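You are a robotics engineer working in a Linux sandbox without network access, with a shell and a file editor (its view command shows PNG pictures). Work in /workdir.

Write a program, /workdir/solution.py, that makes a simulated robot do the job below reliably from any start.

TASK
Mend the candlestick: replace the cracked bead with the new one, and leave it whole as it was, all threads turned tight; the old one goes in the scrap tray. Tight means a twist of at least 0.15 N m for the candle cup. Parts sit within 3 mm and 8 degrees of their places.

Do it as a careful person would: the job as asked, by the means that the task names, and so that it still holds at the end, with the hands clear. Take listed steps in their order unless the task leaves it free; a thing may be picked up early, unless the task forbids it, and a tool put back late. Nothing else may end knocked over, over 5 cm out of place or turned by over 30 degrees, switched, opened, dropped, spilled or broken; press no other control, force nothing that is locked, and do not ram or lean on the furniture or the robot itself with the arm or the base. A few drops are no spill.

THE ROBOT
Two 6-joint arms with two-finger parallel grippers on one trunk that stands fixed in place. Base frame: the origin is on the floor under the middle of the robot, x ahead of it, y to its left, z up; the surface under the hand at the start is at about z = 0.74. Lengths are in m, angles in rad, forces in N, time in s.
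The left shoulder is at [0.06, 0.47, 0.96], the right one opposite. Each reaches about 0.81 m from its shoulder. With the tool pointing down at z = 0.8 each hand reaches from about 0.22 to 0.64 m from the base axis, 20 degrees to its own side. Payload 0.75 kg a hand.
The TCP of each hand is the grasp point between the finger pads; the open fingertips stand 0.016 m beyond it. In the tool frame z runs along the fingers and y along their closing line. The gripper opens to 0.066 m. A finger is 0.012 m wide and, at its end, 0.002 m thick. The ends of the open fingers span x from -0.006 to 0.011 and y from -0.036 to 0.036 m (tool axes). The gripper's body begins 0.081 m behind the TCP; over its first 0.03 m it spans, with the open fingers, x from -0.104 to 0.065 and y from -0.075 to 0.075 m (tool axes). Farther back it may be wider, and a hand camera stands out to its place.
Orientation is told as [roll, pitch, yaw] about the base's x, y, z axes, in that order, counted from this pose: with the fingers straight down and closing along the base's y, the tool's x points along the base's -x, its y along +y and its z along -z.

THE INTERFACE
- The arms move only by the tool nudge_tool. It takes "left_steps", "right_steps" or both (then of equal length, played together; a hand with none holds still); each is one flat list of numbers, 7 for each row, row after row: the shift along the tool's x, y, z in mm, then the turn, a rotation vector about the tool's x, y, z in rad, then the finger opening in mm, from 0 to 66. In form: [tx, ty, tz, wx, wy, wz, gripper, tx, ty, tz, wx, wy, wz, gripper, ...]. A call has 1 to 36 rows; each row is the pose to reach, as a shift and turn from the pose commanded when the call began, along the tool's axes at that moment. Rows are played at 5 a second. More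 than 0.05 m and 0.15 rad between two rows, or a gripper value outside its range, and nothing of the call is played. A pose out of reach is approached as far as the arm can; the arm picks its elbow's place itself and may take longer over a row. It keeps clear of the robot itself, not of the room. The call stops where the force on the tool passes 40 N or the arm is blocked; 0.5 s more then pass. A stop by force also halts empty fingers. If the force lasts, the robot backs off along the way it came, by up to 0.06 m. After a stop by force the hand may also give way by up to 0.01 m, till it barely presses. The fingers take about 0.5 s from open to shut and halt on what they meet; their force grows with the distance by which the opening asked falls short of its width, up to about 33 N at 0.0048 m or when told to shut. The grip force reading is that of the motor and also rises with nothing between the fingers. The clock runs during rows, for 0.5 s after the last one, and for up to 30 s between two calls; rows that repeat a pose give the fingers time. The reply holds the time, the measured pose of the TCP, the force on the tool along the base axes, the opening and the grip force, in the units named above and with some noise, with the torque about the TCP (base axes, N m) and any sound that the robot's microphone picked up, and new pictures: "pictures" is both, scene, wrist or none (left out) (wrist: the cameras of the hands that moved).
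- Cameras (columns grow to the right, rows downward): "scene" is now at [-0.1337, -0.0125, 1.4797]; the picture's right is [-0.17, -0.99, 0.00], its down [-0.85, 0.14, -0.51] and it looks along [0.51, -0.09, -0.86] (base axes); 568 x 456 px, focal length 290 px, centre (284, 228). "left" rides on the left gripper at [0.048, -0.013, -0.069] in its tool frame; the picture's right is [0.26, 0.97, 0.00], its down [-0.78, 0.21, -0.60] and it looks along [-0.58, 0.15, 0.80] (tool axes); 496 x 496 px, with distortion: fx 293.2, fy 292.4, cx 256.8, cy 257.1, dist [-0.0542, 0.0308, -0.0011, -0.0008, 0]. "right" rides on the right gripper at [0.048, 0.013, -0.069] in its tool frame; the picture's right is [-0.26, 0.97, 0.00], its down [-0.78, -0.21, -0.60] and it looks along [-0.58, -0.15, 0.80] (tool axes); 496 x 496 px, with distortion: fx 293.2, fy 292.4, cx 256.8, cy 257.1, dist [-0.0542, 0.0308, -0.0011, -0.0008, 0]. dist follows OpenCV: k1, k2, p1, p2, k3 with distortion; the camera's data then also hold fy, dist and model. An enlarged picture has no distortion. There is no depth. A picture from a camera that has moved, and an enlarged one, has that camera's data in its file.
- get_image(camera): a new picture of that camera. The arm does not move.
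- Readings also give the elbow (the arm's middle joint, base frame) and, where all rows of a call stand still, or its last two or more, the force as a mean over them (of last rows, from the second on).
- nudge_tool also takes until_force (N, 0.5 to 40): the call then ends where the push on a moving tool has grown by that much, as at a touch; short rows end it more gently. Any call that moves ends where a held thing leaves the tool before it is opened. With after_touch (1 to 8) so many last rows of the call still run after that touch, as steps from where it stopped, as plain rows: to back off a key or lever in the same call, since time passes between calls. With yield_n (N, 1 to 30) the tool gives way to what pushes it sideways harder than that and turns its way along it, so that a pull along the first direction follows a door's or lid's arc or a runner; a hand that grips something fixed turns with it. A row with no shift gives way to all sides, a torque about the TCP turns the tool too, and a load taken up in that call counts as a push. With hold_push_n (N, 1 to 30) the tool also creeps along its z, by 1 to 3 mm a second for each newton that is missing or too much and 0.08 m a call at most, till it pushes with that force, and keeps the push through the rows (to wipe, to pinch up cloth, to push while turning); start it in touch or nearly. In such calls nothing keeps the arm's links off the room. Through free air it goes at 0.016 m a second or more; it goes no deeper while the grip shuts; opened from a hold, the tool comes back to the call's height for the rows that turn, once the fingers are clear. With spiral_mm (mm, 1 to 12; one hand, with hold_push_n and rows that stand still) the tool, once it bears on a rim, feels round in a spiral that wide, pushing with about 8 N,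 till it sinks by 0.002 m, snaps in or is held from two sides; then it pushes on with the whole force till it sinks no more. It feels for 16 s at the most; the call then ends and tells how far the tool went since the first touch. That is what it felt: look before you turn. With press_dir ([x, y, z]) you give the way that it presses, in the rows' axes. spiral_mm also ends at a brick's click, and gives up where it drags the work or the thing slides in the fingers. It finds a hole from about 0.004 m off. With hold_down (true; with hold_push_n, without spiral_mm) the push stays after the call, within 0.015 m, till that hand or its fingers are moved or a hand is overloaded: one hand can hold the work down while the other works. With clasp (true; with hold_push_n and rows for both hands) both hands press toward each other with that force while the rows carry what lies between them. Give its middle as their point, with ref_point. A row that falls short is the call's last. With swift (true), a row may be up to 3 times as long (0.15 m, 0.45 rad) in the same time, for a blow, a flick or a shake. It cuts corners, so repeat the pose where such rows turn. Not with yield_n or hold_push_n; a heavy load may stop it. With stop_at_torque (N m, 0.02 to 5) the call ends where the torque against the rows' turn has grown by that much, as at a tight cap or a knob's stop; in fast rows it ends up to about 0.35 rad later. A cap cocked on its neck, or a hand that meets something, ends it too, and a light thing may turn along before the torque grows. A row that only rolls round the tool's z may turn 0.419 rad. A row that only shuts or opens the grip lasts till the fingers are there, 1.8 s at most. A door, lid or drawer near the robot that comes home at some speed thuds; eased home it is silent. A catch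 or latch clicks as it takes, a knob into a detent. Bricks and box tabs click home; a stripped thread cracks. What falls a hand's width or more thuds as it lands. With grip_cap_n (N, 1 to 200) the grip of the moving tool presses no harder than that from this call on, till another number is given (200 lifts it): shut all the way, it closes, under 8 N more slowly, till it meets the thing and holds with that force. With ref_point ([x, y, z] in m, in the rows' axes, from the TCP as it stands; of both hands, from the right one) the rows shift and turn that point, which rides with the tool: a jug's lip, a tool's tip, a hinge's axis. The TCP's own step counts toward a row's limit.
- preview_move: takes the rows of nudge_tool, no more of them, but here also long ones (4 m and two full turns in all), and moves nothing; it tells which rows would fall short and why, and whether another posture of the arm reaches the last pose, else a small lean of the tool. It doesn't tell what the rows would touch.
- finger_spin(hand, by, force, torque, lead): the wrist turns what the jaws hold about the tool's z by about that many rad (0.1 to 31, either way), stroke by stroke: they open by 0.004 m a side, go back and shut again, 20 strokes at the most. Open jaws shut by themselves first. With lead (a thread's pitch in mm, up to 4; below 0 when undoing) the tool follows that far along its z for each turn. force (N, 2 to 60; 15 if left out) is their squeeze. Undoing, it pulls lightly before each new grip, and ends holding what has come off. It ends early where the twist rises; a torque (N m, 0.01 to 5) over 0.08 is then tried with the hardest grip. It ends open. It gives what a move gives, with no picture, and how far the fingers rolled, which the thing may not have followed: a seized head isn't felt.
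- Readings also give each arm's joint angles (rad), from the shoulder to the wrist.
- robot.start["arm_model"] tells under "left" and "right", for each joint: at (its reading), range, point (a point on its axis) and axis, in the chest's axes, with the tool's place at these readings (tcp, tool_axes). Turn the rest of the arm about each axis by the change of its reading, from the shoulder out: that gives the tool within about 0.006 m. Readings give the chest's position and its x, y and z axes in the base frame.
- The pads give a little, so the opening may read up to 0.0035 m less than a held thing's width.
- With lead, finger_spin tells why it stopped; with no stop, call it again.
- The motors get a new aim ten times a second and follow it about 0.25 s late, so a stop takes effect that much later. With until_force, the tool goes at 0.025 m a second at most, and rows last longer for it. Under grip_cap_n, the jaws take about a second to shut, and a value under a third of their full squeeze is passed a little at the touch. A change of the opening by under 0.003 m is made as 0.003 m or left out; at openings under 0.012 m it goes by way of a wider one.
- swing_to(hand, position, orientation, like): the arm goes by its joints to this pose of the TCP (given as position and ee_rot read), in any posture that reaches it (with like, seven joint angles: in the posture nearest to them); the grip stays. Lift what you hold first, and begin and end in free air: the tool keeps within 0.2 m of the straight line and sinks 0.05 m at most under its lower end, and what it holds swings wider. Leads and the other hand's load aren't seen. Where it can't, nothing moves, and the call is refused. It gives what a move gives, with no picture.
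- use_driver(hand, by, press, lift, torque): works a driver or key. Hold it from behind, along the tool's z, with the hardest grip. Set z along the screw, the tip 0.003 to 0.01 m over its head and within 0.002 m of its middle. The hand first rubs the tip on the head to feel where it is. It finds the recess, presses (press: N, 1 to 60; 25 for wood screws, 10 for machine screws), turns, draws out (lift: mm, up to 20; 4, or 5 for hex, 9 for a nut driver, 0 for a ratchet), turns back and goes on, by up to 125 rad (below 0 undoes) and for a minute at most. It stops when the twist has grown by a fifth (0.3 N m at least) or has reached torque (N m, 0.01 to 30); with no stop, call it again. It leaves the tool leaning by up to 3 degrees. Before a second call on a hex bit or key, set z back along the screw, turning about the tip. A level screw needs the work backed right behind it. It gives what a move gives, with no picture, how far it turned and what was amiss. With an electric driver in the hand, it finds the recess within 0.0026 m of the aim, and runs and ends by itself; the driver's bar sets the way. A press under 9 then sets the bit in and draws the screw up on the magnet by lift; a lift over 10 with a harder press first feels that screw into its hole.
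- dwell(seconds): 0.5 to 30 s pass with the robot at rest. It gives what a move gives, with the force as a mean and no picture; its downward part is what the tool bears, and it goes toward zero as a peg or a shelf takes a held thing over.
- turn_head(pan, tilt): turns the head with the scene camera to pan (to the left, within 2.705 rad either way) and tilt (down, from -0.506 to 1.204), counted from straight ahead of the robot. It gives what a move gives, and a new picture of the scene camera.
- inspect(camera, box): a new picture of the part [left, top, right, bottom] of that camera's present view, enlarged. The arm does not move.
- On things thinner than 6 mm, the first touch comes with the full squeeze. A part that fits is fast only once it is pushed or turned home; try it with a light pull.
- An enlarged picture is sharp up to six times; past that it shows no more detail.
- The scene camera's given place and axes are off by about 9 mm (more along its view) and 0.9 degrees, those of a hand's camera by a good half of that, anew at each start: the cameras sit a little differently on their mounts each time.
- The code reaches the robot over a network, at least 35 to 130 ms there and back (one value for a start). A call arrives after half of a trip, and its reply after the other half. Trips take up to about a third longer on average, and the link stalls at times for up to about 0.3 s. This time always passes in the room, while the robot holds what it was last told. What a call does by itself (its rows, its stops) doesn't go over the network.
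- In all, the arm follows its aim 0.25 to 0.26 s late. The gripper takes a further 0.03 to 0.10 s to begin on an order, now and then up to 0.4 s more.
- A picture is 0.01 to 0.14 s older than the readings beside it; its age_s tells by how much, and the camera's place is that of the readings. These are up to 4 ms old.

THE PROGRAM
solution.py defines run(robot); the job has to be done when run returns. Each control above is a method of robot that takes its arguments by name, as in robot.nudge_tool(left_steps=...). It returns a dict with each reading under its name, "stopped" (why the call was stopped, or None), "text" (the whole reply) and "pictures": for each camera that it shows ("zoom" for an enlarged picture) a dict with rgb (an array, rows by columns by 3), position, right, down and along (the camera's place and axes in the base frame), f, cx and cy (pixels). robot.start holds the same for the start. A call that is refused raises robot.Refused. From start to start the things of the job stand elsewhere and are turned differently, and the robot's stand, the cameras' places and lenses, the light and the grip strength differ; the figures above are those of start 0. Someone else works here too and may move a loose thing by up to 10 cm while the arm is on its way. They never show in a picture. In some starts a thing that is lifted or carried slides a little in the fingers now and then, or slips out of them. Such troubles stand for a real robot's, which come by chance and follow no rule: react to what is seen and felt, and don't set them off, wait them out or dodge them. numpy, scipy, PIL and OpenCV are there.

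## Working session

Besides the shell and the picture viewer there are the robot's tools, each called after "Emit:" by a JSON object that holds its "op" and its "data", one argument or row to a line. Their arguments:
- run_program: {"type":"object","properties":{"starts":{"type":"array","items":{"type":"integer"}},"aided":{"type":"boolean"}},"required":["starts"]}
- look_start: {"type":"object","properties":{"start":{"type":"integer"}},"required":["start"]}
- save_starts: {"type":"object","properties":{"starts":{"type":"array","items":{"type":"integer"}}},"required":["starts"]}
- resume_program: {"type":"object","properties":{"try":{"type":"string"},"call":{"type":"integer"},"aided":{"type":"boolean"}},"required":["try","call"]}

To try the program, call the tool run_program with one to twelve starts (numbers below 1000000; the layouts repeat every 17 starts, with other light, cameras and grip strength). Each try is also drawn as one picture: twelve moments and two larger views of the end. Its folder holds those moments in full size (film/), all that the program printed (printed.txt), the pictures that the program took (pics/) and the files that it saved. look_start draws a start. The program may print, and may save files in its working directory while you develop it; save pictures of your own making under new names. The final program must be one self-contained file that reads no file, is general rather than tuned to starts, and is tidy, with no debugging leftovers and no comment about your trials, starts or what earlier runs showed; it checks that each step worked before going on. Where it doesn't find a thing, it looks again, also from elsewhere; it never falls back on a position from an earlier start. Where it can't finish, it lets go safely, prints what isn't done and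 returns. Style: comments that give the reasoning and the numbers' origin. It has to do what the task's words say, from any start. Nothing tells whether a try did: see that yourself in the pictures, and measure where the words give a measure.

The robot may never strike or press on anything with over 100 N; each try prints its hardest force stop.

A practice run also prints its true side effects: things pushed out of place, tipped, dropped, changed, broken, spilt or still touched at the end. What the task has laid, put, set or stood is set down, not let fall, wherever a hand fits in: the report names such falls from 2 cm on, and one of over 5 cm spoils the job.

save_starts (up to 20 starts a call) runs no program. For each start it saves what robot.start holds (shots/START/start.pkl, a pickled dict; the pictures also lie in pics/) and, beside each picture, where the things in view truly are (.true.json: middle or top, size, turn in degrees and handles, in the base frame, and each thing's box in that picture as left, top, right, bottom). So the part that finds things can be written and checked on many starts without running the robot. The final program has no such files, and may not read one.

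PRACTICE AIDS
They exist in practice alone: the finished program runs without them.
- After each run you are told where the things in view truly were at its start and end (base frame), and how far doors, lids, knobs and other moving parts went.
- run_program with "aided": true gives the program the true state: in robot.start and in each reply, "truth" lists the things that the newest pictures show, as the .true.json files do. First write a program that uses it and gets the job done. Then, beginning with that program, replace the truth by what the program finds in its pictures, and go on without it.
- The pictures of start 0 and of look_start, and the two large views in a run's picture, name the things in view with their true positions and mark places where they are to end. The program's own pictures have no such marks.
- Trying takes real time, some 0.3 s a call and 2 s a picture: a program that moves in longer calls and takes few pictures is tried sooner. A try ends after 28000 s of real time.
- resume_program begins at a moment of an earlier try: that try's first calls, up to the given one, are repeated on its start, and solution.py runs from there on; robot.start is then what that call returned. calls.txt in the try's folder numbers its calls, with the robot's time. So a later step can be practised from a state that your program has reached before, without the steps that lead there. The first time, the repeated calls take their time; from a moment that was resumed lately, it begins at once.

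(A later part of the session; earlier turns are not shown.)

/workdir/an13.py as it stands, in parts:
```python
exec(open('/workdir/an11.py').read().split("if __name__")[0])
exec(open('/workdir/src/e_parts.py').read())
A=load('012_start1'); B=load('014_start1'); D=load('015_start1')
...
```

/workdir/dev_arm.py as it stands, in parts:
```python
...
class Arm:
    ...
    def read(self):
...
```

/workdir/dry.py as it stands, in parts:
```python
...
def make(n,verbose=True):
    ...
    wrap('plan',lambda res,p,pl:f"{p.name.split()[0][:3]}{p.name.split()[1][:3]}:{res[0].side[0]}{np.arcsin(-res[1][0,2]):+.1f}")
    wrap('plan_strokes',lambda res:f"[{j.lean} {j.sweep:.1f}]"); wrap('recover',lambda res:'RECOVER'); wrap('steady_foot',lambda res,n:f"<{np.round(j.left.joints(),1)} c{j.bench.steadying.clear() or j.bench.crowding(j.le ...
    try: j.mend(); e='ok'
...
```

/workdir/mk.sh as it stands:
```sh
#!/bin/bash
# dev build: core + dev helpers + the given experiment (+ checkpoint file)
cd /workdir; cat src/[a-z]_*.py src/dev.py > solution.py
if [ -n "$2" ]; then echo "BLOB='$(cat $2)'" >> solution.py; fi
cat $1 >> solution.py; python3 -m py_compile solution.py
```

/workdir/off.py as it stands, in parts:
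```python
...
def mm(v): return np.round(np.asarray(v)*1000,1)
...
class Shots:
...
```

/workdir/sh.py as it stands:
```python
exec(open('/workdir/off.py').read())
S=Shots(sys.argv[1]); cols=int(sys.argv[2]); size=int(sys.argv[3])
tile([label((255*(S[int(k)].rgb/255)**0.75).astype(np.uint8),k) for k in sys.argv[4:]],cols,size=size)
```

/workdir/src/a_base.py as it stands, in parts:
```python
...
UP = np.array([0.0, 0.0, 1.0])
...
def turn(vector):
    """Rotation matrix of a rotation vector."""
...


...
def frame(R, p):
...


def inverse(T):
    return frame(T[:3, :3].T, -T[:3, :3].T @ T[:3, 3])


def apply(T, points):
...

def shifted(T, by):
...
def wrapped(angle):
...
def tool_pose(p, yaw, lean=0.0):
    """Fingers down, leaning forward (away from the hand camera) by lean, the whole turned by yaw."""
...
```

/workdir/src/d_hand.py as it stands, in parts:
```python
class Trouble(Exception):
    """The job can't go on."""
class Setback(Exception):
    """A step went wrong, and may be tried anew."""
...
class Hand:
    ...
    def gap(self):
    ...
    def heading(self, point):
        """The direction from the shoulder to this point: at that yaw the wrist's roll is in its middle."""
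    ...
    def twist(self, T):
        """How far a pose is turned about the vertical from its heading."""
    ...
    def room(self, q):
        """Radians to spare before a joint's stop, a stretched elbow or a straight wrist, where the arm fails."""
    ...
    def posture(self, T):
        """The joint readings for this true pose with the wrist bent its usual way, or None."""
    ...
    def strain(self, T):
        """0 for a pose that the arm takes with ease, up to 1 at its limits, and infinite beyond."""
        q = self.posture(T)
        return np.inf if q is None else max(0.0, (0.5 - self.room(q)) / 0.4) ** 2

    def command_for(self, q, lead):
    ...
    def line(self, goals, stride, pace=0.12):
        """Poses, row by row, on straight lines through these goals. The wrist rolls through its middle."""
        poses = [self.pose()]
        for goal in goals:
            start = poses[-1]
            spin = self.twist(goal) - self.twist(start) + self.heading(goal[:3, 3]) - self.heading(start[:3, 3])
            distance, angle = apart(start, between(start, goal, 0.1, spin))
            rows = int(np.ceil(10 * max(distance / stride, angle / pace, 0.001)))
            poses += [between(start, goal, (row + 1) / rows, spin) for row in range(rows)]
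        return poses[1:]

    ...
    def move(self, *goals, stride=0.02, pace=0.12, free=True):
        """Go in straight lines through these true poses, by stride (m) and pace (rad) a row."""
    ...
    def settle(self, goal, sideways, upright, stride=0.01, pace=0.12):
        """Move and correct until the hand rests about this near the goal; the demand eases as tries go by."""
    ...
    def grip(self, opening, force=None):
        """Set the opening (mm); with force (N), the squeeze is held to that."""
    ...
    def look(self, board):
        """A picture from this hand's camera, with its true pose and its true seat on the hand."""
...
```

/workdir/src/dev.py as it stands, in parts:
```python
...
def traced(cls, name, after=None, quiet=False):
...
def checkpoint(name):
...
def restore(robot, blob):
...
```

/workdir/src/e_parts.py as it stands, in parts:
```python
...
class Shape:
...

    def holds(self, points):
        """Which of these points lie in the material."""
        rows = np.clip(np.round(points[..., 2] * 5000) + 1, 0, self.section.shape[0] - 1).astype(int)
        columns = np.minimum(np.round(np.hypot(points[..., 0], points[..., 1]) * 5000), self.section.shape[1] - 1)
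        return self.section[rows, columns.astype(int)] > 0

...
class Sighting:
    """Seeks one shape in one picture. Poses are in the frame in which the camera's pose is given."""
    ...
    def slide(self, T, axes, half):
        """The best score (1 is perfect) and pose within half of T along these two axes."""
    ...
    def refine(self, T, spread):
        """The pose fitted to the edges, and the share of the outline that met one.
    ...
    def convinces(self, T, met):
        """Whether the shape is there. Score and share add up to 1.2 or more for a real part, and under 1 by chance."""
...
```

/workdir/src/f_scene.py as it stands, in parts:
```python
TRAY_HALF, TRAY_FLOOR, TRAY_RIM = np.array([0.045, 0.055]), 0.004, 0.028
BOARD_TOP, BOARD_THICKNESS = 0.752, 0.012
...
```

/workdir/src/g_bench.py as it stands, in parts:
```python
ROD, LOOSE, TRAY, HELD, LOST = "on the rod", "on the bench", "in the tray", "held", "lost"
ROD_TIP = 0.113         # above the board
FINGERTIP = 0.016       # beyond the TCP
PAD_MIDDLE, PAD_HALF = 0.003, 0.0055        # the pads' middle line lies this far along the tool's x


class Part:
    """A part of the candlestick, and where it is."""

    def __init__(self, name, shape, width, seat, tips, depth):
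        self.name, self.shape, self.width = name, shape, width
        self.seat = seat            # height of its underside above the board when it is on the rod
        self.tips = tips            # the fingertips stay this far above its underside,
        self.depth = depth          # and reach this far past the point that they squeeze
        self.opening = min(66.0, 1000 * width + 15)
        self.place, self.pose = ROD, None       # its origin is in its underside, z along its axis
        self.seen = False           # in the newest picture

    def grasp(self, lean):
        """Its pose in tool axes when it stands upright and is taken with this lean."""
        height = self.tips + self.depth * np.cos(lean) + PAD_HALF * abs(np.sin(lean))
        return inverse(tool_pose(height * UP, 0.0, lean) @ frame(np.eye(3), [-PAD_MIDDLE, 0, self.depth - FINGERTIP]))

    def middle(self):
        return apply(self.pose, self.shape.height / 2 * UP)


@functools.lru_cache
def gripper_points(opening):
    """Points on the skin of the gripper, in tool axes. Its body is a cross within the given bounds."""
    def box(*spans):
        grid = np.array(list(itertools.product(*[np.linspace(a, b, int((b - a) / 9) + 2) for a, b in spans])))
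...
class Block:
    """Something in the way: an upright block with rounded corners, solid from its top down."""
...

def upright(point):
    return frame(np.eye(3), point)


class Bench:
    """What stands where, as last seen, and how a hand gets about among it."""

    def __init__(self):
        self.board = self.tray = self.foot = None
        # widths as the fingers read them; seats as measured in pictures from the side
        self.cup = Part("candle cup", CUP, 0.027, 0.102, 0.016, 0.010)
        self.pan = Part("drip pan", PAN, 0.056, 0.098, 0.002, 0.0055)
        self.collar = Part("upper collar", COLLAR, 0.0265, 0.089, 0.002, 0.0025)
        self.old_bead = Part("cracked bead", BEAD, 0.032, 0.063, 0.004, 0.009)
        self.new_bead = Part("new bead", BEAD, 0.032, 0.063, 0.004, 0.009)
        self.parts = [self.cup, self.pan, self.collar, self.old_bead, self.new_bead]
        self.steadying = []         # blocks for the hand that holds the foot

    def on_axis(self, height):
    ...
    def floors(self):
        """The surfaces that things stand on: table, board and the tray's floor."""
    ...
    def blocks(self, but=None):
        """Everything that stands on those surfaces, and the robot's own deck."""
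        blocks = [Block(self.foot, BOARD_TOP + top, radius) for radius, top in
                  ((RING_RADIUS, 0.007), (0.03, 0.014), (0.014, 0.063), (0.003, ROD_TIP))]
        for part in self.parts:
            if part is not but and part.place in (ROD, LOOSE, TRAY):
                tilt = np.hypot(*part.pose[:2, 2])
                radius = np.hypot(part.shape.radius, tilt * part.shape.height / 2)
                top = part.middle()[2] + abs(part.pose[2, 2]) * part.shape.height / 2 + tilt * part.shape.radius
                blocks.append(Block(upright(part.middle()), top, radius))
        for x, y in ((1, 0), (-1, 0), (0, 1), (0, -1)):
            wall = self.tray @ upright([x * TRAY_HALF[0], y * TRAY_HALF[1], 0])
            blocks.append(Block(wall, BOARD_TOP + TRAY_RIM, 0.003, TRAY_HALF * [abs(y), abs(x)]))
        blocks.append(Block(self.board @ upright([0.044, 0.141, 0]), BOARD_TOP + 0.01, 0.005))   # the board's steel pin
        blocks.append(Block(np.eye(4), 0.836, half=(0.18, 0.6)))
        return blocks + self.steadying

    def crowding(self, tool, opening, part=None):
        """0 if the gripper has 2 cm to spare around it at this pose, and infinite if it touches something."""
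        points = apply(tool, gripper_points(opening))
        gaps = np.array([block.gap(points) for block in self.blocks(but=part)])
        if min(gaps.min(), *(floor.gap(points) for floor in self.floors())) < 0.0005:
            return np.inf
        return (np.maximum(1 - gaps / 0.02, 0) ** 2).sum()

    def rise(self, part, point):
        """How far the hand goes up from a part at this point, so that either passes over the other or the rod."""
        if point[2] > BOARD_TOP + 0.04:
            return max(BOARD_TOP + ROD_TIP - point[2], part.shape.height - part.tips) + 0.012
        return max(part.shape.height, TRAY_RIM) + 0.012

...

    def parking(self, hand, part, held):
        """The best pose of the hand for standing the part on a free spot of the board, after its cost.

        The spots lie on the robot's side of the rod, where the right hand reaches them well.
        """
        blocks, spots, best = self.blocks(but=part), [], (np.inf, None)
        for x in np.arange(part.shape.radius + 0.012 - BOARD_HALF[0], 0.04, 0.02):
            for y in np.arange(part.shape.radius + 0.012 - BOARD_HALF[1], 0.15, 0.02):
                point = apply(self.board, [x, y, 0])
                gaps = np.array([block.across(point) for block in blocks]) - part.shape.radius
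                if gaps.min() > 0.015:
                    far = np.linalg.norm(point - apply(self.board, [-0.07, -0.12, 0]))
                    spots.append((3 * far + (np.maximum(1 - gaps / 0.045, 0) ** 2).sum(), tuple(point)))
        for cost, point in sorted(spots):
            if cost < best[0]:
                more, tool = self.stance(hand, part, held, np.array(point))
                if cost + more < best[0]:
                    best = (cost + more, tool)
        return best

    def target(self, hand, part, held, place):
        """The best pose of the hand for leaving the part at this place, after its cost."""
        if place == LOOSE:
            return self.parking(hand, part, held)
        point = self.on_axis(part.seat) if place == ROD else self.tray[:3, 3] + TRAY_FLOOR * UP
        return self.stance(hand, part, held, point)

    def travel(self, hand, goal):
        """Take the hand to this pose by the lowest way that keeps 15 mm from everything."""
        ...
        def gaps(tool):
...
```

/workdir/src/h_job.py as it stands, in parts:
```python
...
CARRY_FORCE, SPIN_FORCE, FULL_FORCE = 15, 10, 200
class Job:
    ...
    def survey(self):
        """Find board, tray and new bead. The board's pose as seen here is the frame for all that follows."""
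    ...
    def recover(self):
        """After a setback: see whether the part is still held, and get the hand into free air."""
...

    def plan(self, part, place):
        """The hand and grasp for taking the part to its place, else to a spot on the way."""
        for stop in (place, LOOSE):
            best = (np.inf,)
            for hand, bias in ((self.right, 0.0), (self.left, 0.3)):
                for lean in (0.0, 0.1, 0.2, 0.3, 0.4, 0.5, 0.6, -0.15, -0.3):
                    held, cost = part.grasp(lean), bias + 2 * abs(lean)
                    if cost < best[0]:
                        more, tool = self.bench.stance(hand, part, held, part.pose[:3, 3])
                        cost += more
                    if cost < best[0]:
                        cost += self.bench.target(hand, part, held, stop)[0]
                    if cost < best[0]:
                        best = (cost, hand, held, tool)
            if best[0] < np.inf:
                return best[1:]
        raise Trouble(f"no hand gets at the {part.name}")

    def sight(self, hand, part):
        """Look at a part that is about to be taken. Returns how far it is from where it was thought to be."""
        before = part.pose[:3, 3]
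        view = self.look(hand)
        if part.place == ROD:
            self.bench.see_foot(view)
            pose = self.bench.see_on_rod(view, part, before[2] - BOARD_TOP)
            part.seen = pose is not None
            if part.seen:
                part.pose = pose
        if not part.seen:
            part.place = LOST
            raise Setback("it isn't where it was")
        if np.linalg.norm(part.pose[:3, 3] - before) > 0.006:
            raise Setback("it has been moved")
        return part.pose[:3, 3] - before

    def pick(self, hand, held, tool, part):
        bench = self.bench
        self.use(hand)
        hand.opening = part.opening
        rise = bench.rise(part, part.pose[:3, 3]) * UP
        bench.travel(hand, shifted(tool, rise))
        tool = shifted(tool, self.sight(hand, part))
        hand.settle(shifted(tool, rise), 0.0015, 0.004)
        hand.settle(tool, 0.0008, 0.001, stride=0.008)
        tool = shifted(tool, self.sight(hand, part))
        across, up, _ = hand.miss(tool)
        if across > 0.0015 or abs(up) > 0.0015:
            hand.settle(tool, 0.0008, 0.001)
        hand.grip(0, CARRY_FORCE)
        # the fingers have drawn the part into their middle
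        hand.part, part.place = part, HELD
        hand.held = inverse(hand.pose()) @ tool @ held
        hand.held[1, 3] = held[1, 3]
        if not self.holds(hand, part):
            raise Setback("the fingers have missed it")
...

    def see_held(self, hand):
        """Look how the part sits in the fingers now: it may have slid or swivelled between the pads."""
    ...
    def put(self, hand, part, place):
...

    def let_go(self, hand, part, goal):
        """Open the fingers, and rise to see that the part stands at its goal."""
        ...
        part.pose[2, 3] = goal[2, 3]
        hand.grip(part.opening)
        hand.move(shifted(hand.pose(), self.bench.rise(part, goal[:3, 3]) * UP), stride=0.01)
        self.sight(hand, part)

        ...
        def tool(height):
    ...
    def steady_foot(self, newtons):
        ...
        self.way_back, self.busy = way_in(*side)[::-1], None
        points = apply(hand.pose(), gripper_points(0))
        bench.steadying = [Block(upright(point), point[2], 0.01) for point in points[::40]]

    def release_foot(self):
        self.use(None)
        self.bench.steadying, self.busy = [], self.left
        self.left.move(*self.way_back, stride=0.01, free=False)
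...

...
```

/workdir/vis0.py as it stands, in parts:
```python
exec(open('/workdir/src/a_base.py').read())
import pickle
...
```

View /workdir/start0/pics/000_scene.png

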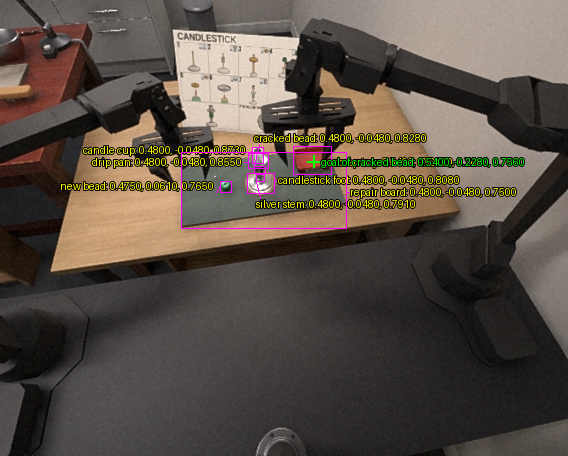

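```bash
cd /workdir; sed -n 385,390p src/h_job.py; cat > an19.py <<'E'
exec(open('/workdir/dry.py').read().split("if __name__")[0])
r,j=make(9); j.survey(); b=j.bench
print(j.right.chain.range.T, j.right.chain.axes, j.right.chain.points, j.right.chain.tool[:3,3],sep='\n')
part=b.collar
def grasp(lean): return inverse(tool_pose(.0045*UP,0,lean)@upright([-PAD_MIDDLE,0,.0025-FINGERTIP]))
t0=time.time()
for phi in (np.pi,np.pi/2+.4,-np.pi/2-.4):
  res=[]
  for x in (.3,.4,.5):
   for z in (.9,.98):
    for az in (np.pi/2-.4,np.pi/2,np.pi/2+.4):
     for pol in (np.pi/2-.8,np.pi/2-.4,np.pi/2,):
      for roll in np.arange(8)*np.pi/4:
        P=frame(turn(az*UP)@turn([0,pol,0])@turn(roll*UP),[x,0,z])
        G=P@inverse(grasp(phi)); qg=j.right.posture(G)
        if qg is None: continue
        for c in (1,-1):
            T=P@frame(turn(c*np.pi/2*UP),np.zeros(3))@inverse(grasp(0)); qt=j.left.posture(T)
            if qt is None: continue
            res.append((round(min(j.right.room(qg),j.left.room(qt)),2),x,z,round(az,2),round(pol,2),round(roll,2),c,np.round(qg,1),np.round(qt,1)))
  res.sort(key=lambda r:-r[0]); print(phi,len(res),time.time()-t0)
  for r_ in res[:8]: print(*r_)
E
python3 an19.py; ls runs/025_start26
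```

```text
            hand.move(self.at_cup(0.14, side * twist * self.sweep), pace=self.pace)
            self.sight(hand, bench.cup)
        hand.settle(self.at_cup(0.14, twist * self.sweep), 0.0015, 0.004)

    def grip_cup(self, twist, force):
        hand, cup = self.right, self.bench.cup
[[-3.0543 -1.8151  0.0349 -3.0543 -1.8326 -3.0543]
 [ 3.0543  1.2217  3.1067  3.0543  2.1991  3.0543]]
[[ 0.      0.      1.    ]
 [-0.6261  0.7798  0.    ]
 [-0.6261  0.7798  0.    ]
 [ 0.7717  0.6196  0.1438]
 [-0.626   0.7799 -0.0013]
 [-0.0085 -0.0085 -0.9999]]
[[ 0.0598 -0.4701  0.912 ]
 [ 0.0598 -0.4701  0.96  ]
 [ 0.1059 -0.4331  1.2601]
 [ 0.2602 -0.3092  1.2888]
 [ 0.3375 -0.2472  1.3032]
 [ 0.3366 -0.2481  1.1985]]
[ 0.3358 -0.2489  1.1035]
3.141592653589793 383 3.328340768814087
0.79 0.3 0.98 1.57 1.57 0.79 -1 [ 0.8  0.4  2.1  2.3  1.1 -1.9] [ 0.8  0.4  2.1  2.3  1.1 -0.3]
0.79 0.3 0.98 1.57 1.57 1.57 -1 [ 0.8  0.4  2.1  2.3  1.1 -1.1] [0.8 0.4 2.1 2.3 1.1 0.5]
0.78 0.3 0.98 1.57 1.57 2.36 1 [ 0.8  0.4  2.1  2.3  1.1 -0.3] [ 0.8  0.4  2.1  2.3  1.1 -1.9]
0.78 0.3 0.98 1.57 1.57 2.36 -1 [ 0.8  0.4  2.1  2.3  1.1 -0.3] [0.8 0.4 2.1 2.3 1.1 1.3]
0.77 0.3 0.98 1.57 1.57 3.14 1 [0.8 0.4 2.1 2.3 1.1 0.5] [ 0.8  0.4  2.1  2.3  1.1 -1.1]
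0.77 0.3 0.98 1.57 1.57 3.14 -1 [0.8 0.4 2.1 2.3 1.1 0.5] [0.8 0.4 2.1 2.3 1.1 2.1]
0.77 0.3 0.98 1.57 1.57 3.93 1 [0.8 0.4 2.1 2.3 1.1 1.3] [ 0.8  0.4  2.1  2.3  1.1 -0.3]
0.77 0.3 0.98 1.57 1.57 4.71 1 [0.8 0.4 2.1 2.3 1.1 2.1] [0.8 0.4 2.1 2.3 1.1 0.5]
1.9707963267948965 306 6.840219736099243
0.86 0.3 0.98 1.17 0.77 5.5 -1 [ 1.4  0.4  1.9 -1.8  1.   1.8] [ 0.8  0.4  1.5  0.8  1.1 -0.7]
0.82 0.3 0.98 1.17 1.17 0.79 -1 [ 0.8  0.4  1.6  1.3  1.1 -1.1] [0.7 0.4 1.7 1.4 1.1 0.4]
0.8 0.3 0.98 1.17 0.77 0.79 1 [ 0.7  0.4  1.8  1.7  1.1 -1.7] [ 0.8  0.3  1.5  0.8  1.1 -2.2]
0.8 0.3 0.98 1.17 0.77 0.79 -1 [ 0.7  0.4  1.8  1.7  1.1 -1.7] [0.8 0.4 1.5 0.8 1.1 0.9]
0.8 0.3 0.98 1.57 1.57 0.0 -1 [ 1.   0.4  1.3  0.2  1.1 -0.6] [ 0.8  0.4  2.1  2.3  1.1 -1.1]
0.78 0.3 0.98 1.17 1.17 5.5 1 [ 1.4  0.3  1.8 -1.3  0.9  1.1] [0.7 0.4 1.7 1.4 1.1 1.9]
0.78 0.3 0.98 1.17 1.17 5.5 -1 [ 1.4  0.3  1.8 -1.3  0.9  1.1] [ 0.7  0.4  1.7  1.4  1.1 -1.2]
0.78 0.3 0.98 1.57 1.57 0.0 1 [ 1.   0.4  1.3  0.2  1.1 -0.6] [0.8 0.4 2.1 2.3 1.1 2.1]
-1.9707963267948965 306 10.117382287979126
0.86 0.3 0.98 1.17 0.77 2.36 1 [ 1.4  0.4  1.9 -1.9  1.  -1.3] [ 0.8  0.4  1.5  0.8  1.1 -0.7]
0.83 0.3 0.98 1.17 1.17 3.93 1 [0.8 0.4 1.7 1.3 1.1 2.1] [0.7 0.4 1.7 1.4 1.1 0.4]
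0.79 0.3 0.98 1.17 0.77 3.93 1 [0.7 0.4 1.8 1.7 1.1 1.4] [0.8 0.4 1.5 0.8 1.1 0.9]
0.79 0.3 0.98 1.17 0.77 3.93 -1 [0.7 0.4 1.8 1.7 1.1 1.4] [ 0.8  0.3  1.5  0.8  1.1 -2.2]
0.77 0.3 0.98 1.17 1.17 2.36 1 [ 1.4  0.3  1.8 -1.4  0.9 -2.1] [ 0.7  0.4  1.7  1.4  1.1 -1.2]
0.77 0.3 0.98 1.17 1.17 2.36 -1 [ 1.4  0.3  1.8 -1.4  0.9 -2.1] [0.7 0.4 1.7 1.4 1.1 1.9]
0.75 0.3 0.98 1.57 1.57 1.57 -1 [ 1.5  0.5  1.9 -2.   1.2 -2.2] [0.8 0.4 2.1 2.3 1.1 0.5]
0.68 0.3 0.9 1.17 1.17 2.36 1 [ 1.4  0.5  1.8 -1.5  0.9 -1.8] [ 0.7  0.5  1.8  1.5  1.1 -1.4]
calls.txt
ck_110_bring_collar.txt
ck_127_bring_bead.txt
ck_144_bring_bead.txt
ck_170_bring_collar.txt
ck_191_bring_pan.txt
ck_210_bring_cup.txt
ck_236_tighten.txt
ck_24_unscrew.txt
ck_74_bring_cup.txt
ck_92_bring_pan.txt
d.pkl
film
film.png
log.txt
pics
printed.txt
solution.py
```

```bash
cd /workdir; cp -r src src_v4; python3 - <<'E'
import re
def sub(path, old, new, cnt=1):
    s=open(path).read(); assert old in s, (path, old); open(path,'w').write(s.replace(old,new,cnt))
g='src/g_bench.py'; h='src/h_job.py'; d='src/d_hand.py'; a='src/a_base.py'
sub(a,'''def inverse(T):''','''def upright(point):
    return frame(np.eye(3), point)


def turned(vector):
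    return frame(turn(vector), np.zeros(3))


def tilt(T):
    """The angle between a pose's z axis and the vertical."""
    return np.arccos(np.clip(T[2, 2], -1, 1))


def inverse(T):''')
sub(g,'''def upright(point):
    return frame(np.eye(3), point)


''','')
s=open(g).read()
i=s.index('class Part:'); k=s.index('@functools.lru_cache')
s=s[:i]+'''class Part:
    """A part of the candlestick, and where it is."""

    def __init__(self, name, shape, width, seat, waist, depth):
        self.name, self.shape, self.width = name, shape, width
        self.seat = seat            # height of its underside above the board when it is on the rod
        self.waist = waist          # the fingers squeeze it this far above its underside,
        self.depth = depth          # and their tips reach this far past that point
        self.opening = min(66.0, 1000 * width + 15)
        self.place, self.pose = ROD, None       # its origin is in its underside, z along its axis
        self.seen = False           # in the newest picture

    def grasp(self, angle):
        """Its pose in tool axes when the fingers come at this angle to its axis: 0 from its top, pi from below."""
        depth = self.depth
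        if abs(np.cos(angle)) > 0.6:    # it stands on one end, and the tips keep 2 mm off the floor
            room = self.waist if np.cos(angle) > 0 else self.shape.height - self.waist
            depth = min(depth, (room - 0.002 - PAD_HALF * abs(np.sin(angle))) / abs(np.cos(angle)))
        return inverse(tool_pose(self.waist * UP, 0.0, angle) @ upright([-PAD_MIDDLE, 0, depth - FINGERTIP]))

    def middle(self):
        return apply(self.pose, self.shape.height / 2 * UP)


'''+s[k:]
s=s.replace('CUP, 0.027, 0.102, 0.016, 0.010','CUP, 0.027, 0.102, 0.025, 0.008').replace('PAN, 0.056, 0.098, 0.002, 0.0055','PAN, 0.056, 0.098, 0.0075, 0.006').replace('COLLAR, 0.0265, 0.089, 0.002, 0.0025','COLLAR, 0.0265, 0.089, 0.0045, 0.006').replace('BEAD, 0.032, 0.063, 0.004, 0.009','BEAD, 0.032, 0.063, 0.013, 0.009')
s=s.replace('''        self.steadying = []         # blocks for the hand that holds the foot
''','''        self.other_hand = []        # blocks for a hand that stays in the way, holding the foot or a part
''').replace('self.steadying','self.other_hand')
s=s.replace('''                tilt = np.hypot(*part.pose[:2, 2])
                radius = np.hypot(part.shape.radius, tilt * part.shape.height / 2)
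                top = part.middle()[2] + abs(part.pose[2, 2]) * part.shape.height / 2 + tilt * part.shape.radius
                blocks.append(Block(upright(part.middle()), top, radius))
''','''                radius = np.hypot(part.shape.radius, np.sin(tilt(part.pose)) * part.shape.height / 2)
                top = part.middle()[2] + part.shape.below(np.pi - tilt(part.pose))
                blocks.append(Block(upright(part.middle()), top, radius))
''')
s=s.replace('''        if min(gaps.min(), *(floor.gap(points) for floor in self.floors())) < 0.0005:
''','''        # the fingertips alone may graze the floor
        if gaps.min() < 0.0005 or min(floor.gap(points) for floor in self.floors()) < -0.002:
''')
i=s.index('    def rise(self'); k=s.index('    def parking(self')
s=s[:i]+'''    def keep_off(self, hand):
        """Have all other moves keep off this hand, as it stands now."""
        points = apply(hand.pose(), gripper_points(round(1000 * hand.gap())))
        self.other_hand = [Block(upright(point), point[2], 0.01) for point in points[::40]]

    def rise(self, part, pose):
        """How far the hand goes up from a part at this pose, so that either passes over the other or the rod."""
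        if np.linalg.norm(pose[:3, 3] - self.on_axis(0.085)) < 0.03:
            return max(BOARD_TOP + ROD_TIP - pose[2, 3], part.shape.height - part.waist + part.depth) + 0.012
        return max(part.shape.height, TRAY_RIM) + 0.012

    def stance(self, hand, part, held, pose):
        """The best pose of the hand with the part at this pose, after its cost. The part is round, so any side will do."""
        def awkwardness(tool):
            return 0.15 * abs(hand.twist(tool)) + np.pi - tilt(tool) + 2 * abs(tool[2, 1])

        best = (np.inf, None)
        for tool in sorted((pose @ turned(k * np.pi / 10 * UP) @ inverse(held) for k in range(20)), key=awkwardness):
            cost = awkwardness(tool) if tool[2, 2] < -0.65 and abs(hand.twist(tool)) < 2.5 else np.inf
            if cost < best[0]:
                cost += self.crowding(tool, part.opening, part)
            if cost < best[0]:
                cost += hand.strain(shifted(tool, self.rise(part, pose) * UP))
            if cost < best[0]:
                cost += hand.strain(tool)
            if cost < best[0]:
                best = (cost, tool)
        return best

'''+s[k:]
s=s.replace("self.stance(hand, part, held, np.array(point))","self.stance(hand, part, held, upright(point))").replace("return self.stance(hand, part, held, point)\n",'''return self.stance(hand, part, held, upright(point))

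    def meeting(self, giver, taker, part):
        """The poses of two hands that pass a part in the air, low over the board; None if there are none.

        The taker comes from the part's top, with its fingers closing at right angles to the giver's.
        """
        best, side = (np.inf, None), np.sign(taker.chain.shoulder[1])
        places = itertools.product((0.14, 0.17, 0.2, 0.23), (0.33, 0.39, 0.45), (0.05, 0.0, -0.05))
        for (height, x, y), slope, roll in itertools.product(places, (0.0, 0.3, 0.6), np.arange(8) * np.pi / 4):
            pose = frame(turn([side * (slope - np.pi / 2), 0, 0]) @ turn(roll * UP), [x, y, BOARD_TOP + height])
            give, cost = pose @ inverse(giver.held), 5 * height
            if cost < best[0]:
                cost += self.crowding(give, part.opening)
            if cost < best[0]:
                cost += giver.strain(give)
            for cross in (np.pi / 2, -np.pi / 2) if cost < best[0] else ():
                take = pose @ turned(cross * UP) @ inverse(part.grasp(0.0))
                more = self.crowding(take, part.opening) + taker.strain(take) + taker.strain(take @ STAND_OFF)
                if cost + more < best[0]:
                    best = (cost + more, (give, take))
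        return best[1]
''')
s=s.replace('''PAD_MIDDLE, PAD_HALF = 0.003, 0.0055        # the pads' middle line lies this far along the tool's x
''','''PAD_MIDDLE, PAD_HALF = 0.003, 0.0055        # the pads' middle line lies this far along the tool's x
STAND_OFF = upright([0, 0, -0.07])          # where a hand waits before it takes a part from the other
''')
open(g,'w').write(s)
sub('src/e_parts.py','''    def holds(self, points):''','''    def below(self, angle):
        """How far it reaches below its middle when its axis is tilted by this angle."""
        return ((self.corners - [0, self.height / 2]) @ [np.sin(angle), -np.cos(angle)]).max()

    def holds(self, points):''')
sub(d,'''        return np.inf if q is None else max(0.0, (0.5 - self.room(q)) / 0.4) ** 2
''','''        # with the elbow bent by under 0.8 rad, the hand comes to rest up to 10 mm off
        return np.inf if q is None else max(0.0, (0.5 - self.room(q)) / 0.4, (1.0 - q[2]) / 0.65) ** 2
''')
sub(d,'''            spin = self.twist(goal) - self.twist(start) + self.heading(goal[:3, 3]) - self.heading(start[:3, 3])
''','''            spin = self.twist(goal) - self.twist(start) + self.heading(goal[:3, 3]) - self.heading(start[:3, 3])
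            spin *= goal[2, 2] < -0.8
''')
s=open(h).read()
s=s.replace('bench.rise(part, part.pose[:3, 3])','bench.rise(part, part.pose)').replace('bench.rise(part, goal[:3, 3])','bench.rise(part, goal)')
s=s.replace('''        points = apply(hand.pose(), gripper_points(0))
        bench.steadying = [Block(upright(point), point[2], 0.01) for point in points[::40]]
''','''        bench.keep_off(hand)
''').replace('self.bench.steadying','self.bench.other_hand')
i=s.index('    def plan(self'); k=s.index('    def sight(self')
s=s[:i]+'''    def plan(self, part, place):
        """The hand and grasp for taking the part to its place, else to a spot on the way.

        A part that lies or stands on its head is taken from as far below as can be, for the other hand.
        """
        bench, slope = self.bench, tilt(part.pose)
        for stop in (place, LOOSE):
            best = (np.inf,)
            for hand, bias in ((self.right, 0.0), (self.left, 0.3)):
                for lean, side in itertools.product((0.0, 0.1, 0.2, 0.3, 0.4, 0.5, 0.6, -0.15, -0.3, -0.45),
                                                    (1, -1) if slope else (1,)):
                    angle = abs(wrapped(side * slope + lean))
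                    held, cost = part.grasp(side * slope + lean), bias + abs(lean)
                    if cost < best[0]:
                        more, tool = bench.stance(hand, part, held, part.pose)
                        cost = bias + more
                    if cost < best[0] and angle < np.pi / 2:
                        cost += bench.target(hand, part, held, stop)[0] if angle < 0.65 else np.inf
                    else:
                        cost += 3 + 4 * max(0.0, 2.0 - angle)
                    if cost < best[0]:
                        best = (cost, hand, held, tool)
            if best[0] < np.inf:
                return best[1:]
        raise Trouble(f"no hand gets at the {part.name}")

'''+s[k:]
s=s.replace('''    def let_go(self''','''    def hand_over(self, giver, part):
        """Pass a part that is held from below to the other hand, which takes it from its top."""
        bench, taker = self.bench, self.left if giver is self.right else self.right
        poses = bench.meeting(giver, taker, part)
        if poses is None:
            raise Trouble(f"the hands don't meet to turn the {part.name} over")
        bench.travel(giver, poses[0])
        self.see_held(giver)
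        bench.keep_off(giver)
        held = inverse(poses[1]) @ poses[0] @ giver.held
        pose = giver.pose() @ giver.held
        try:
            taker.opening = part.opening
            bench.travel(taker, pose @ inverse(held) @ STAND_OFF)
            # so far from their usual postures the arms disagree by a centimetre: the taker's own eye decides
            for distance, doubt in ((0.03, 0.02), (0.018, 0.004), (0.0, 0.003), (0.0, 0.003)):
                pose = self.see_offered(taker, part, pose, doubt)
                taker.settle(pose @ inverse(held) @ upright([0, 0, -distance]), 0.001, 0.001, stride=0.006)
            taker.grip(0, CARRY_FORCE)
            if not self.holds(taker, part):
                raise Setback("the other hand has missed it")
            taker.part, taker.held, giver.part, self.busy = part, inverse(taker.pose()) @ pose, None, taker
        finally:
            empty = taker if giver.part else giver
            empty.grip(part.opening)
            empty.move(empty.pose() @ STAND_OFF, stride=0.01)
            bench.keep_off(self.busy)
            bench.travel(empty, empty.aside)
            bench.other_hand = []

    def see_offered(self, hand, part, pose, doubt):
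        """The pose of a part that the other hand holds out, and that is within doubt of this pose."""
        view = hand.look(self.bench.board)
        sighting = Sighting(view, view.pose, part.shape)
        matches = [sighting.slide(pose @ upright(shift * UP), pose[:3, :2].T, doubt) for shift in (0, -doubt / 2, doubt / 2)]
        pose, met = sighting.refine(max(matches, key=lambda match: match[0])[1], [0.002, 0.002, doubt / 2, 0.04, 0.04])
        if not sighting.convinces(pose, met):
            raise Setback("the other hand doesn't see it")
        return pose

    def let_go(self''')
open(h,'w').write(s)
E
cat > xb.py <<'E'
def body(robot):
    j = restore(robot, BLOB); b = j.bench
    b.other_hand = []
    for p, w, d in ((b.cup, .025, .008), (b.pan, .0075, .006), (b.collar, .0045, .006), (b.new_bead, .013, .009), (b.old_bead, .013, .009)): p.waist, p.depth = w, d
    traced(Job, 'hand_over'); traced(Job, 'see_offered', quiet=True); traced(Bench, 'meeting')
    part = b.new_bead
    j.pick(*j.plan(part, LOOSE), part)
    hand = j.busy; j.see_held(hand)
    flip = upright(part.shape.height * UP) @ turned([0, np.pi, 0])
    hand.held = hand.held @ flip
    checkpoint(f'{CALLS[0]}_held')
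    j.hand_over(hand, part)
    checkpoint(f'{CALLS[0]}_passed')
    j.put(j.busy, part, LOOSE)
    checkpoint(f'{CALLS[0]}_down')
E
sed -i 's/j.bench.steadying/j.bench.other_hand/' dry.py; python3 dry.py 0 7 16 | cut -c1-330; ./mk.sh xb.py runs/025_start26/ck_144_bring_bead.txt; head -3 runs/025_start26/calls.txt
```

```text
0 ok t=662 calls=238 cpu=59 <[ 1.1  0.9  1.4 -1.2  0.5  0.2] cinf> [0.3 1.2] cancup:r+0.2 dripan:r+0.2 uppcol:r+0.2 crabea:r+0.2 newbea:l+0.5 uppcol:r+0.2 dripan:r+0.2 cancup:r+0.2 <[ 1.1  0.9  1.4 -1.2  0.5  0.2] cinf> [0.3 1.2]
7 ok t=465 calls=184 cpu=38 <[ 0.9  0.8  1.6  1.4  0.5 -0.4] cinf> [0.0 2.4] cancup:r-0.0 dripan:r-0.0 uppcol:r-0.0 crabea:r-0.0 newbea:r+0.3 uppcol:r-0.0 dripan:r-0.0 cancup:r-0.0 <[ 0.9  0.8  1.6  1.4  0.5 -0.4] cinf> [0.0 2.4]
16 ok t=469 calls=184 cpu=29 <[ 1.3  1.   1.2 -1.1  0.6 -0. ] cinf> [0.0 2.4] cancup:r-0.0 dripan:r-0.0 uppcol:r-0.0 crabea:r-0.0 newbea:r+0.3 uppcol:r-0.0 dripan:r-0.0 cancup:r-0.0 <[ 1.3  1.   1.2 -1.1  0.6 -0. ] cinf> [0.0 2.4]
1 2.1 s swing_to
2 3.3 s nudge_tool
3 4.4 s swing_to
```

Emit:
{"op": "resume_program", "data": {
  "try": "025_start26",
  "call": 144,
  "aided": true
}}

```text
start 26: the program ran to its end; ended at 335 s after 2 calls; force stops 0; side effects: none; picture: runs/026_start26/film.png
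truly, at the start (base frame, m): silver stem middle [0.33, -0.098, 0.791], turned -90.0 degrees; gilt collar middle [0.33, -0.098, 0.81], turned -90.0 degrees; new bead middle [0.302, 0.018, 0.765], turned -12.0 degrees; drip pan middle [0.33, -0.098, 0.855], turned -90.0 degrees; candle cup middle [0.33, -0.098, 0.873], turned -90.0 degrees; cracked bead middle [0.33, -0.098, 0.828], turned -90.0 degrees; candle scrap top [0.39, -0.278, 0.756], turned -90.0 degrees; scrap tray middle [0.39, -0.278, 0.766], turned -90.0 degrees; candlestick foot middle [0.33, -0.098, 0.808], turned -90.0 degrees; repair board middle [0.33, -0.098, 0.75], turned -90.0 degrees; candlestick leaflet middle [0.684, -0.162, 0.873], turned -95.0 degrees
truly, at the end (base frame, m): silver stem middle [0.331, -0.098, 0.791], turned -90.0 degrees; gilt collar middle [0.331, -0.098, 0.81], turned -90.0 degrees; new bead middle [0.372, -0.033, 0.765], turned -4.0 degrees; gilt collar middle [0.295, -0.303, 0.756], turned -109.0 degrees; drip pan middle [0.25, -0.167, 0.757], turned -52.0 degrees; candle cup middle [0.257, -0.242, 0.771], turned 24.0 degrees; cracked bead middle [0.391, -0.278, 0.769], turned -132.0 degrees; candle scrap top [0.39, -0.278, 0.756], turned -90.0 degrees; candlestick foot middle [0.331, -0.098, 0.808], turned -90.0 degrees; repair board middle [0.33, -0.098, 0.75], turned -90.0 degrees; scrap tray middle [0.39, -0.278, 0.766], turned -90.0 degrees; candlestick leaflet middle [0.684, -0.162, 0.873], turned -95.0 degrees; nail brush middle [0.662, 0.6, 0.917], turned -90.0 degrees
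Traceback (most recent call last):
  File "solution.py", line 1799, in run
    body(robot)
    ~~~~^^^^^^^
  File "solution.py", line 1813, in body
    j.pick(*j.plan(part, LOOSE), part)
    ~~~~~~^^^^^^^^^^^^^^^^^^^^^^^^^^^^
  File "solution.py", line 1721, in g
    r = f(self, *a, **k)
  File "solution.py", line 1361, in pick
    tool = shifted(tool, self.sight(hand, part))
                         ~~~~~~~~~~^^^^^^^^^^^^
  File "solution.py", line 1721, in g
    r = f(self, *a, **k)
  File "solution.py", line 1352, in sight
    raise Setback("it has been moved")
<run_path>.Setback: it has been moved
```

```bash
cd /workdir; python3 - <<'E'
s=open('xb.py').read()
s=s.replace('''    j.pick(*j.plan(part, LOOSE), part)
''','''    for _ in range(3):
        try: j.pick(*j.plan(part, LOOSE), part); break
        except Setback: j.recover()
''')
open('xb.py','w').write(s)
E
./mk.sh xb.py runs/025_start26/ck_144_bring_bead.txt
```

```text
(no output)
```

Emit:
{"op": "resume_program", "data": {
  "try": "025_start26",
  "call": 144,
  "aided": true
}}

```text
start 26: the program ran to its end; ended at 411 s after 38 calls; force stops 0; side effects: none; picture: runs/027_start26/film.png
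truly, at the start (base frame, m): silver stem middle [0.33, -0.098, 0.791], turned -90.0 degrees; gilt collar middle [0.33, -0.098, 0.81], turned -90.0 degrees; new bead middle [0.302, 0.018, 0.765], turned -12.0 degrees; drip pan middle [0.33, -0.098, 0.855], turned -90.0 degrees; candle cup middle [0.33, -0.098, 0.873], turned -90.0 degrees; cracked bead middle [0.33, -0.098, 0.828], turned -90.0 degrees; candle scrap top [0.39, -0.278, 0.756], turned -90.0 degrees; scrap tray middle [0.39, -0.278, 0.766], turned -90.0 degrees; candlestick foot middle [0.33, -0.098, 0.808], turned -90.0 degrees; repair board middle [0.33, -0.098, 0.75], turned -90.0 degrees; candlestick leaflet middle [0.684, -0.162, 0.873], turned -95.0 degrees
truly, at the end (base frame, m): silver stem middle [0.331, -0.098, 0.791], turned -90.0 degrees; gilt collar middle [0.331, -0.098, 0.81], turned -90.0 degrees; new bead middle [0.259, 0.018, 0.765], turned -105.0 degrees; gilt collar middle [0.295, -0.303, 0.756], turned -109.0 degrees; drip pan middle [0.25, -0.167, 0.757], turned -52.0 degrees; candle cup middle [0.257, -0.242, 0.771], turned 24.0 degrees; cracked bead middle [0.391, -0.278, 0.769], turned -132.0 degrees; candle scrap top [0.39, -0.278, 0.756], turned -90.0 degrees; candlestick foot middle [0.331, -0.098, 0.808], turned -90.0 degrees; repair board middle [0.33, -0.098, 0.75], turned -90.0 degrees; scrap tray middle [0.39, -0.278, 0.766], turned -90.0 degrees
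```

```bash
cd /workdir; sed 's/ | foot.*//; s/ | cup.*//' runs/027_start26/log.txt | cut -c1-210 | sed -n '/hand_over/,$p'
```

```text
 > hand_over (right, new bead) #155 t=354.0 r=74
    > meeting (right, left, new bead) #155 t=354.0 r=74
    < meeting (T[ 51.6 162.1 142.8]z[-0.  1. -0.], T[ 51.7 174.9 137.9]z[ 0. -1. -0.])
    < travel r #156 to [ 51.6 162.1 142.8] miss 1.9 -4.0 0.011 F [0.1, 1.3, -0.1] gap 0.0305 gf 14.8 twist 0.56 q [ 0.81  0.84  1.56  2.18  1.05 -1.78]
       < look shot 4 board False fingers 2 tcp [ 52.9 160.7 138.8] gap 0.0305
         conv bead True score 0.55 met 0.65
    < see_held held mid [1.1 0.1 8. ] axis [-0.005  0.001  1.   ] world mid [ 52.  168.7 138. ]
    < travel l #158 to [ 52.8 243.5 133.1] miss 1.7 -5.0 0.015 F [-2.6, 1.7, 2.1] gap 0.048 gf 0.0 twist 2.36 q [ 0.37  0.67  2.08  1.9   1.45 -0.34]
       < look shot 5 board True fingers 1 tcp [ 53.2 245.  130.8] gap 0.048
         conv bead True score 0.67 met 0.87
    < see_offered T[ 49.2 152.9 135.8]z[ 0.03  1.   -0.01]
    < move l #160 to [ 51.2 200.7 131.3] miss 1.1 -0.5 0.002 F [-3.2, 1.3, 1.0] gap 0.048 gf 0.0
    < move l #161 to [ 51.2 200.7 131.3] miss 1.0 -1.1 0.004 F [-2.0, 0.5, 0.7] gap 0.048 gf 0.2
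       < look shot 6 board True fingers 1 tcp [ 50.7 200.6 130.1] gap 0.048
         conv bead True score 0.66 met 0.82
    < see_offered T[ 49.7 152.3 135.5]z[ 0.02  1.   -0.01]
    < move l #163 to [ 51.3 188.  130.8] miss 1.5 0.9 0.004 F [1.1, -0.8, 0.2] gap 0.048 gf 0.0
    < move l #164 to [ 51.3 188.  130.8] miss 0.6 0.7 0.007 F [0.3, 0.5, -1.5] gap 0.048 gf 0.0
       < look shot 7 board True fingers 1 tcp [ 51.8 187.6 131.5] gap 0.048
         conv bead True score 0.65 met 0.79
    < see_offered T[ 49.7 152.1 135.4]z[ 0.02  1.   -0.03]
    < move l #166 to [ 51.1 169.8 130.7] miss 0.4 0.3 0.003 F [-2.2, 1.2, 1.4] gap 0.048 gf 0.1
       < look shot 8 board True fingers 1 tcp [ 51.  169.9 130.9] gap 0.048
         conv bead True score 0.65 met 0.79
    < see_offered T[ 49.8 152.  135.1]z[ 0.01  1.   -0.03]
    < move l #168 to [ 51.  169.7 130.4] miss 1.5 0.3 0.005 F [0.3, -1.2, 0.5] gap 0.048 gf 0.0
    < move l #169 to [ 51.  169.7 130.4] miss 0.2 0.6 0.005 F [0.5, -0.8, -1.2] gap 0.048 gf 0.1
    < grip (0, 15) F [2.1, -1.5, 0.1] gap 0.0305 gf 14.8
    < grip (47.0,) F [0.7, -0.7, -0.7] gap 0.0466 gf 0.0
    < move r #172 to [ 51.   91.6 139.1] miss 1.8 -0.8 0.006 F [0.2, 1.2, -1.2] gap 0.0466 gf 0.1
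    < travel r #173 to [ -38.2 -295.5  248. ] miss 2.0 1.9 0.011 F [1.0, -0.2, 0.3] gap 0.0466 gf 0.1 twist -0.28 q [ 0.34 -0.36  2.13 -0.02  1.36  0.32]
CHECKPOINT 173_passed 173
 > put (left, new bead, on the bench) #173 t=390.9 r=126
       < look shot 9 board True fingers 1 tcp [ 52.3 170.3 131.1] gap 0.0305
         conv cup True score 0.55 met 0.77
         conv pan True score 0.45 met 0.63
         conv collar True score 0.51 met 0.67
         conv bead False score 0.64 met 0.51
         conv bead False score 0.73 met 0.56
         conv bead False score 0.73 met 0.51
         conv bead False score 0.75 met 0.58
         conv bead False score 0.49 met 0.58
         conv bead False score 0.44 met 0.38
    < see_held held mid [ 3.7 -0.3  5.3] axis [ 0.002 -0.003 -1.   ] world mid [ 49.9 165.1 134.1]
    > set_down (left, new bead, T[-72. 118.   0.]z[-0.  0.  1.]) #174 t=390.9 r=129
       < travel l #175 to [-70.6 114.6  58.3] miss 0.3 -0.0 0.003 F [1.0, -3.0, -0.2] gap 0.0305 gf 14.5 twist -0.11 q [ 1.15  0.68  1.4  -0.    1.08 -0.05]
          < look shot 10 board True fingers 1 tcp [-71.  115.7  57.5] gap 0.0305
            conv cup False score 0.03 met 0.58
            conv cup False score 0.36 met 0.43
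            conv cup False score 0.37 met 0.39
            conv cup False score 0.20 met 0.27
            conv cup False score 0.22 met 0.48
            conv cup False score 0.22 met 0.50
            conv pan False score 0.11 met 0.59
            conv pan False score 0.34 met 0.28
            conv pan False score 0.34 met 0.28
            conv pan False score 0.26 met 0.31
            conv pan False score 0.19 met 0.28
            conv pan False score 0.14 met 0.25
            conv collar False score 0.20 met 0.42
            conv collar False score 0.35 met 0.66
            conv collar False score 0.29 met 0.62
            conv collar False score 0.32 met 0.50
            conv bead False score 0.50 met 0.63
            conv bead False score 0.60 met 0.43
            conv bead False score 0.50 met 0.64
            conv bead False score 0.52 met 0.50
            conv bead True score 0.74 met 0.84
       < see_held held mid [4.1 0.2 4.6] axis [ 0.002 -0.003 -1.   ] world mid [-72.1 119.7  53. ] cpu 2.3
       < move l #177 to [-70.9 114.   22.5] miss 1.8 0.1 0.007 F [-1.3, 3.8, 0.3] gap 0.0305 gf 14.7
          < look shot 11 board True fingers 1 tcp [-72.  115.5  22.4] gap 0.0305
            conv cup False score 0.05 met 0.19
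            conv cup False score 0.19 met 0.42
            conv cup False score 0.16 met 0.24
            conv cup False score 0.16 met 0.25
            conv cup False score 0.13 met 0.16
            conv cup False score 0.12 met 0.16
            conv pan False score 0.07 met 0.55
            conv pan False score 0.39 met 0.29
            conv pan False score 0.30 met 0.23
            conv pan False score 0.26 met 0.40
            conv pan False score 0.26 met 0.35
            conv pan False score 0.22 met 0.23
            conv collar False score 0.11 met 0.20
            conv collar False score 0.28 met 0.36
            conv collar False score 0.28 met 0.22
            conv collar False score 0.25 met 0.43
            conv collar False score 0.23 met 0.63
            conv collar False score 0.06 met 0.32
            conv collar False score 0.11 met 0.22
            conv bead False score 0.24 met 0.31
            conv bead False score 0.23 met 0.25
            conv bead False score 0.19 met 0.18
            conv bead True score 0.72 met 0.82
       < see_held held mid [ 4.3 -0.2  4.1] axis [ 0.002 -0.003 -1.   ] world mid [-73.6 119.5  18.4] cpu 2.0
       < move l #179 to [-70.5 114.   15.5] miss 1.5 2.2 0.008 F [-1.8, 3.6, -0.3] gap 0.0305 gf 14.4
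       > let_go (left, new bead, T[-72. 118.   0.]z[-0.  0.  1.]) #179 t=407.1 r=156
          < grip (47.0,) F [-0.9, 2.9, -0.3] gap 0.0466 gf 0.1
          < move l #181 to [-70.1 112.5  57.8] miss 0.3 -0.3 0.002 F [1.2, -2.3, -2.2] gap 0.0466 gf 0.2
             < look shot 12 board True fingers 2 tcp [-70.7 112.4  57.3] gap 0.0466
               conv cup False score 0.34 met 0.64
               conv cup False score 0.34 met 0.64
               conv cup False score 0.32 met 0.50
               conv pan False score 0.20 met 0.65
               conv pan False score 0.20 met 0.65
               conv collar True score 0.67 met 0.83
               conv bead False score 0.50 met 0.72
               conv bead True score 0.68 met 0.40
               conv bead True score 0.81 met 0.88
          < sight new bead on the bench mid [-71.3 116.2  13.1] off [ 0.3 -0.2  0.1] foot [ 0.7 -0.2  0. ] cpu 1.9
CHECKPOINT 182_down 182
END 182 410.4 real 161 cpu 46
```

```bash
cd /workdir; python3 sh.py 27 3 496 5 7 8 9 11 12; python3 - <<'E'
exec(open('/workdir/off.py').read())
S=Shots(27)
for k in (9,12):
    m=S[k].meta; print({n:(p[0],mm(apply(inverse(m['board']),p[1][:3,3]))) for n,p in m['parts'].items()})
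E
grep -n "new bead" runs/027_start26/log.txt | tail -3 | cut -c1-100; tail -8 runs/027_start26/log.txt | grep look | sed 's/.*gap//'
```

```text
{'candle cup': ('on the bench', array([ -73.8, -144.4,   -0. ])), 'drip pan': ('on the bench', array([-80.7, -70.5,   0.2])), 'upper collar': ('on the bench', array([ -35.4, -205.2,   -0.1])), 'cracked bead': ('in the tray', array([  61.1, -179.5,    3.6])), 'new bead': ('held', array([42.4, 65.4, -0. ]))}
{'candle cup': ('on the bench', array([ -74.5, -144.3,    0. ])), 'drip pan': ('on the bench', array([-81. , -69.5,  -0.1])), 'upper collar': ('on the bench', array([ -36.2, -206.9,   -0.1])), 'cracked bead': ('in the tray', array([  61.1, -179.5,    3.6])), 'new bead': ('on the bench', array([-71.6, 116.4,   0. ]))}
73:    > set_down (left, new bead, T[-72. 118.   0.]z[-0.  0.  1.]) #174 t=390.9 r=129
125:       > let_go (left, new bead, T[-72. 118.   0.]z[-0.  0.  1.]) #179 t=407.1 r=156
138:          < sight new bead on the bench mid [-71.3 116.2  13.1] off [ 0.3 -0.2  0.1] foot [ 0.7 
```

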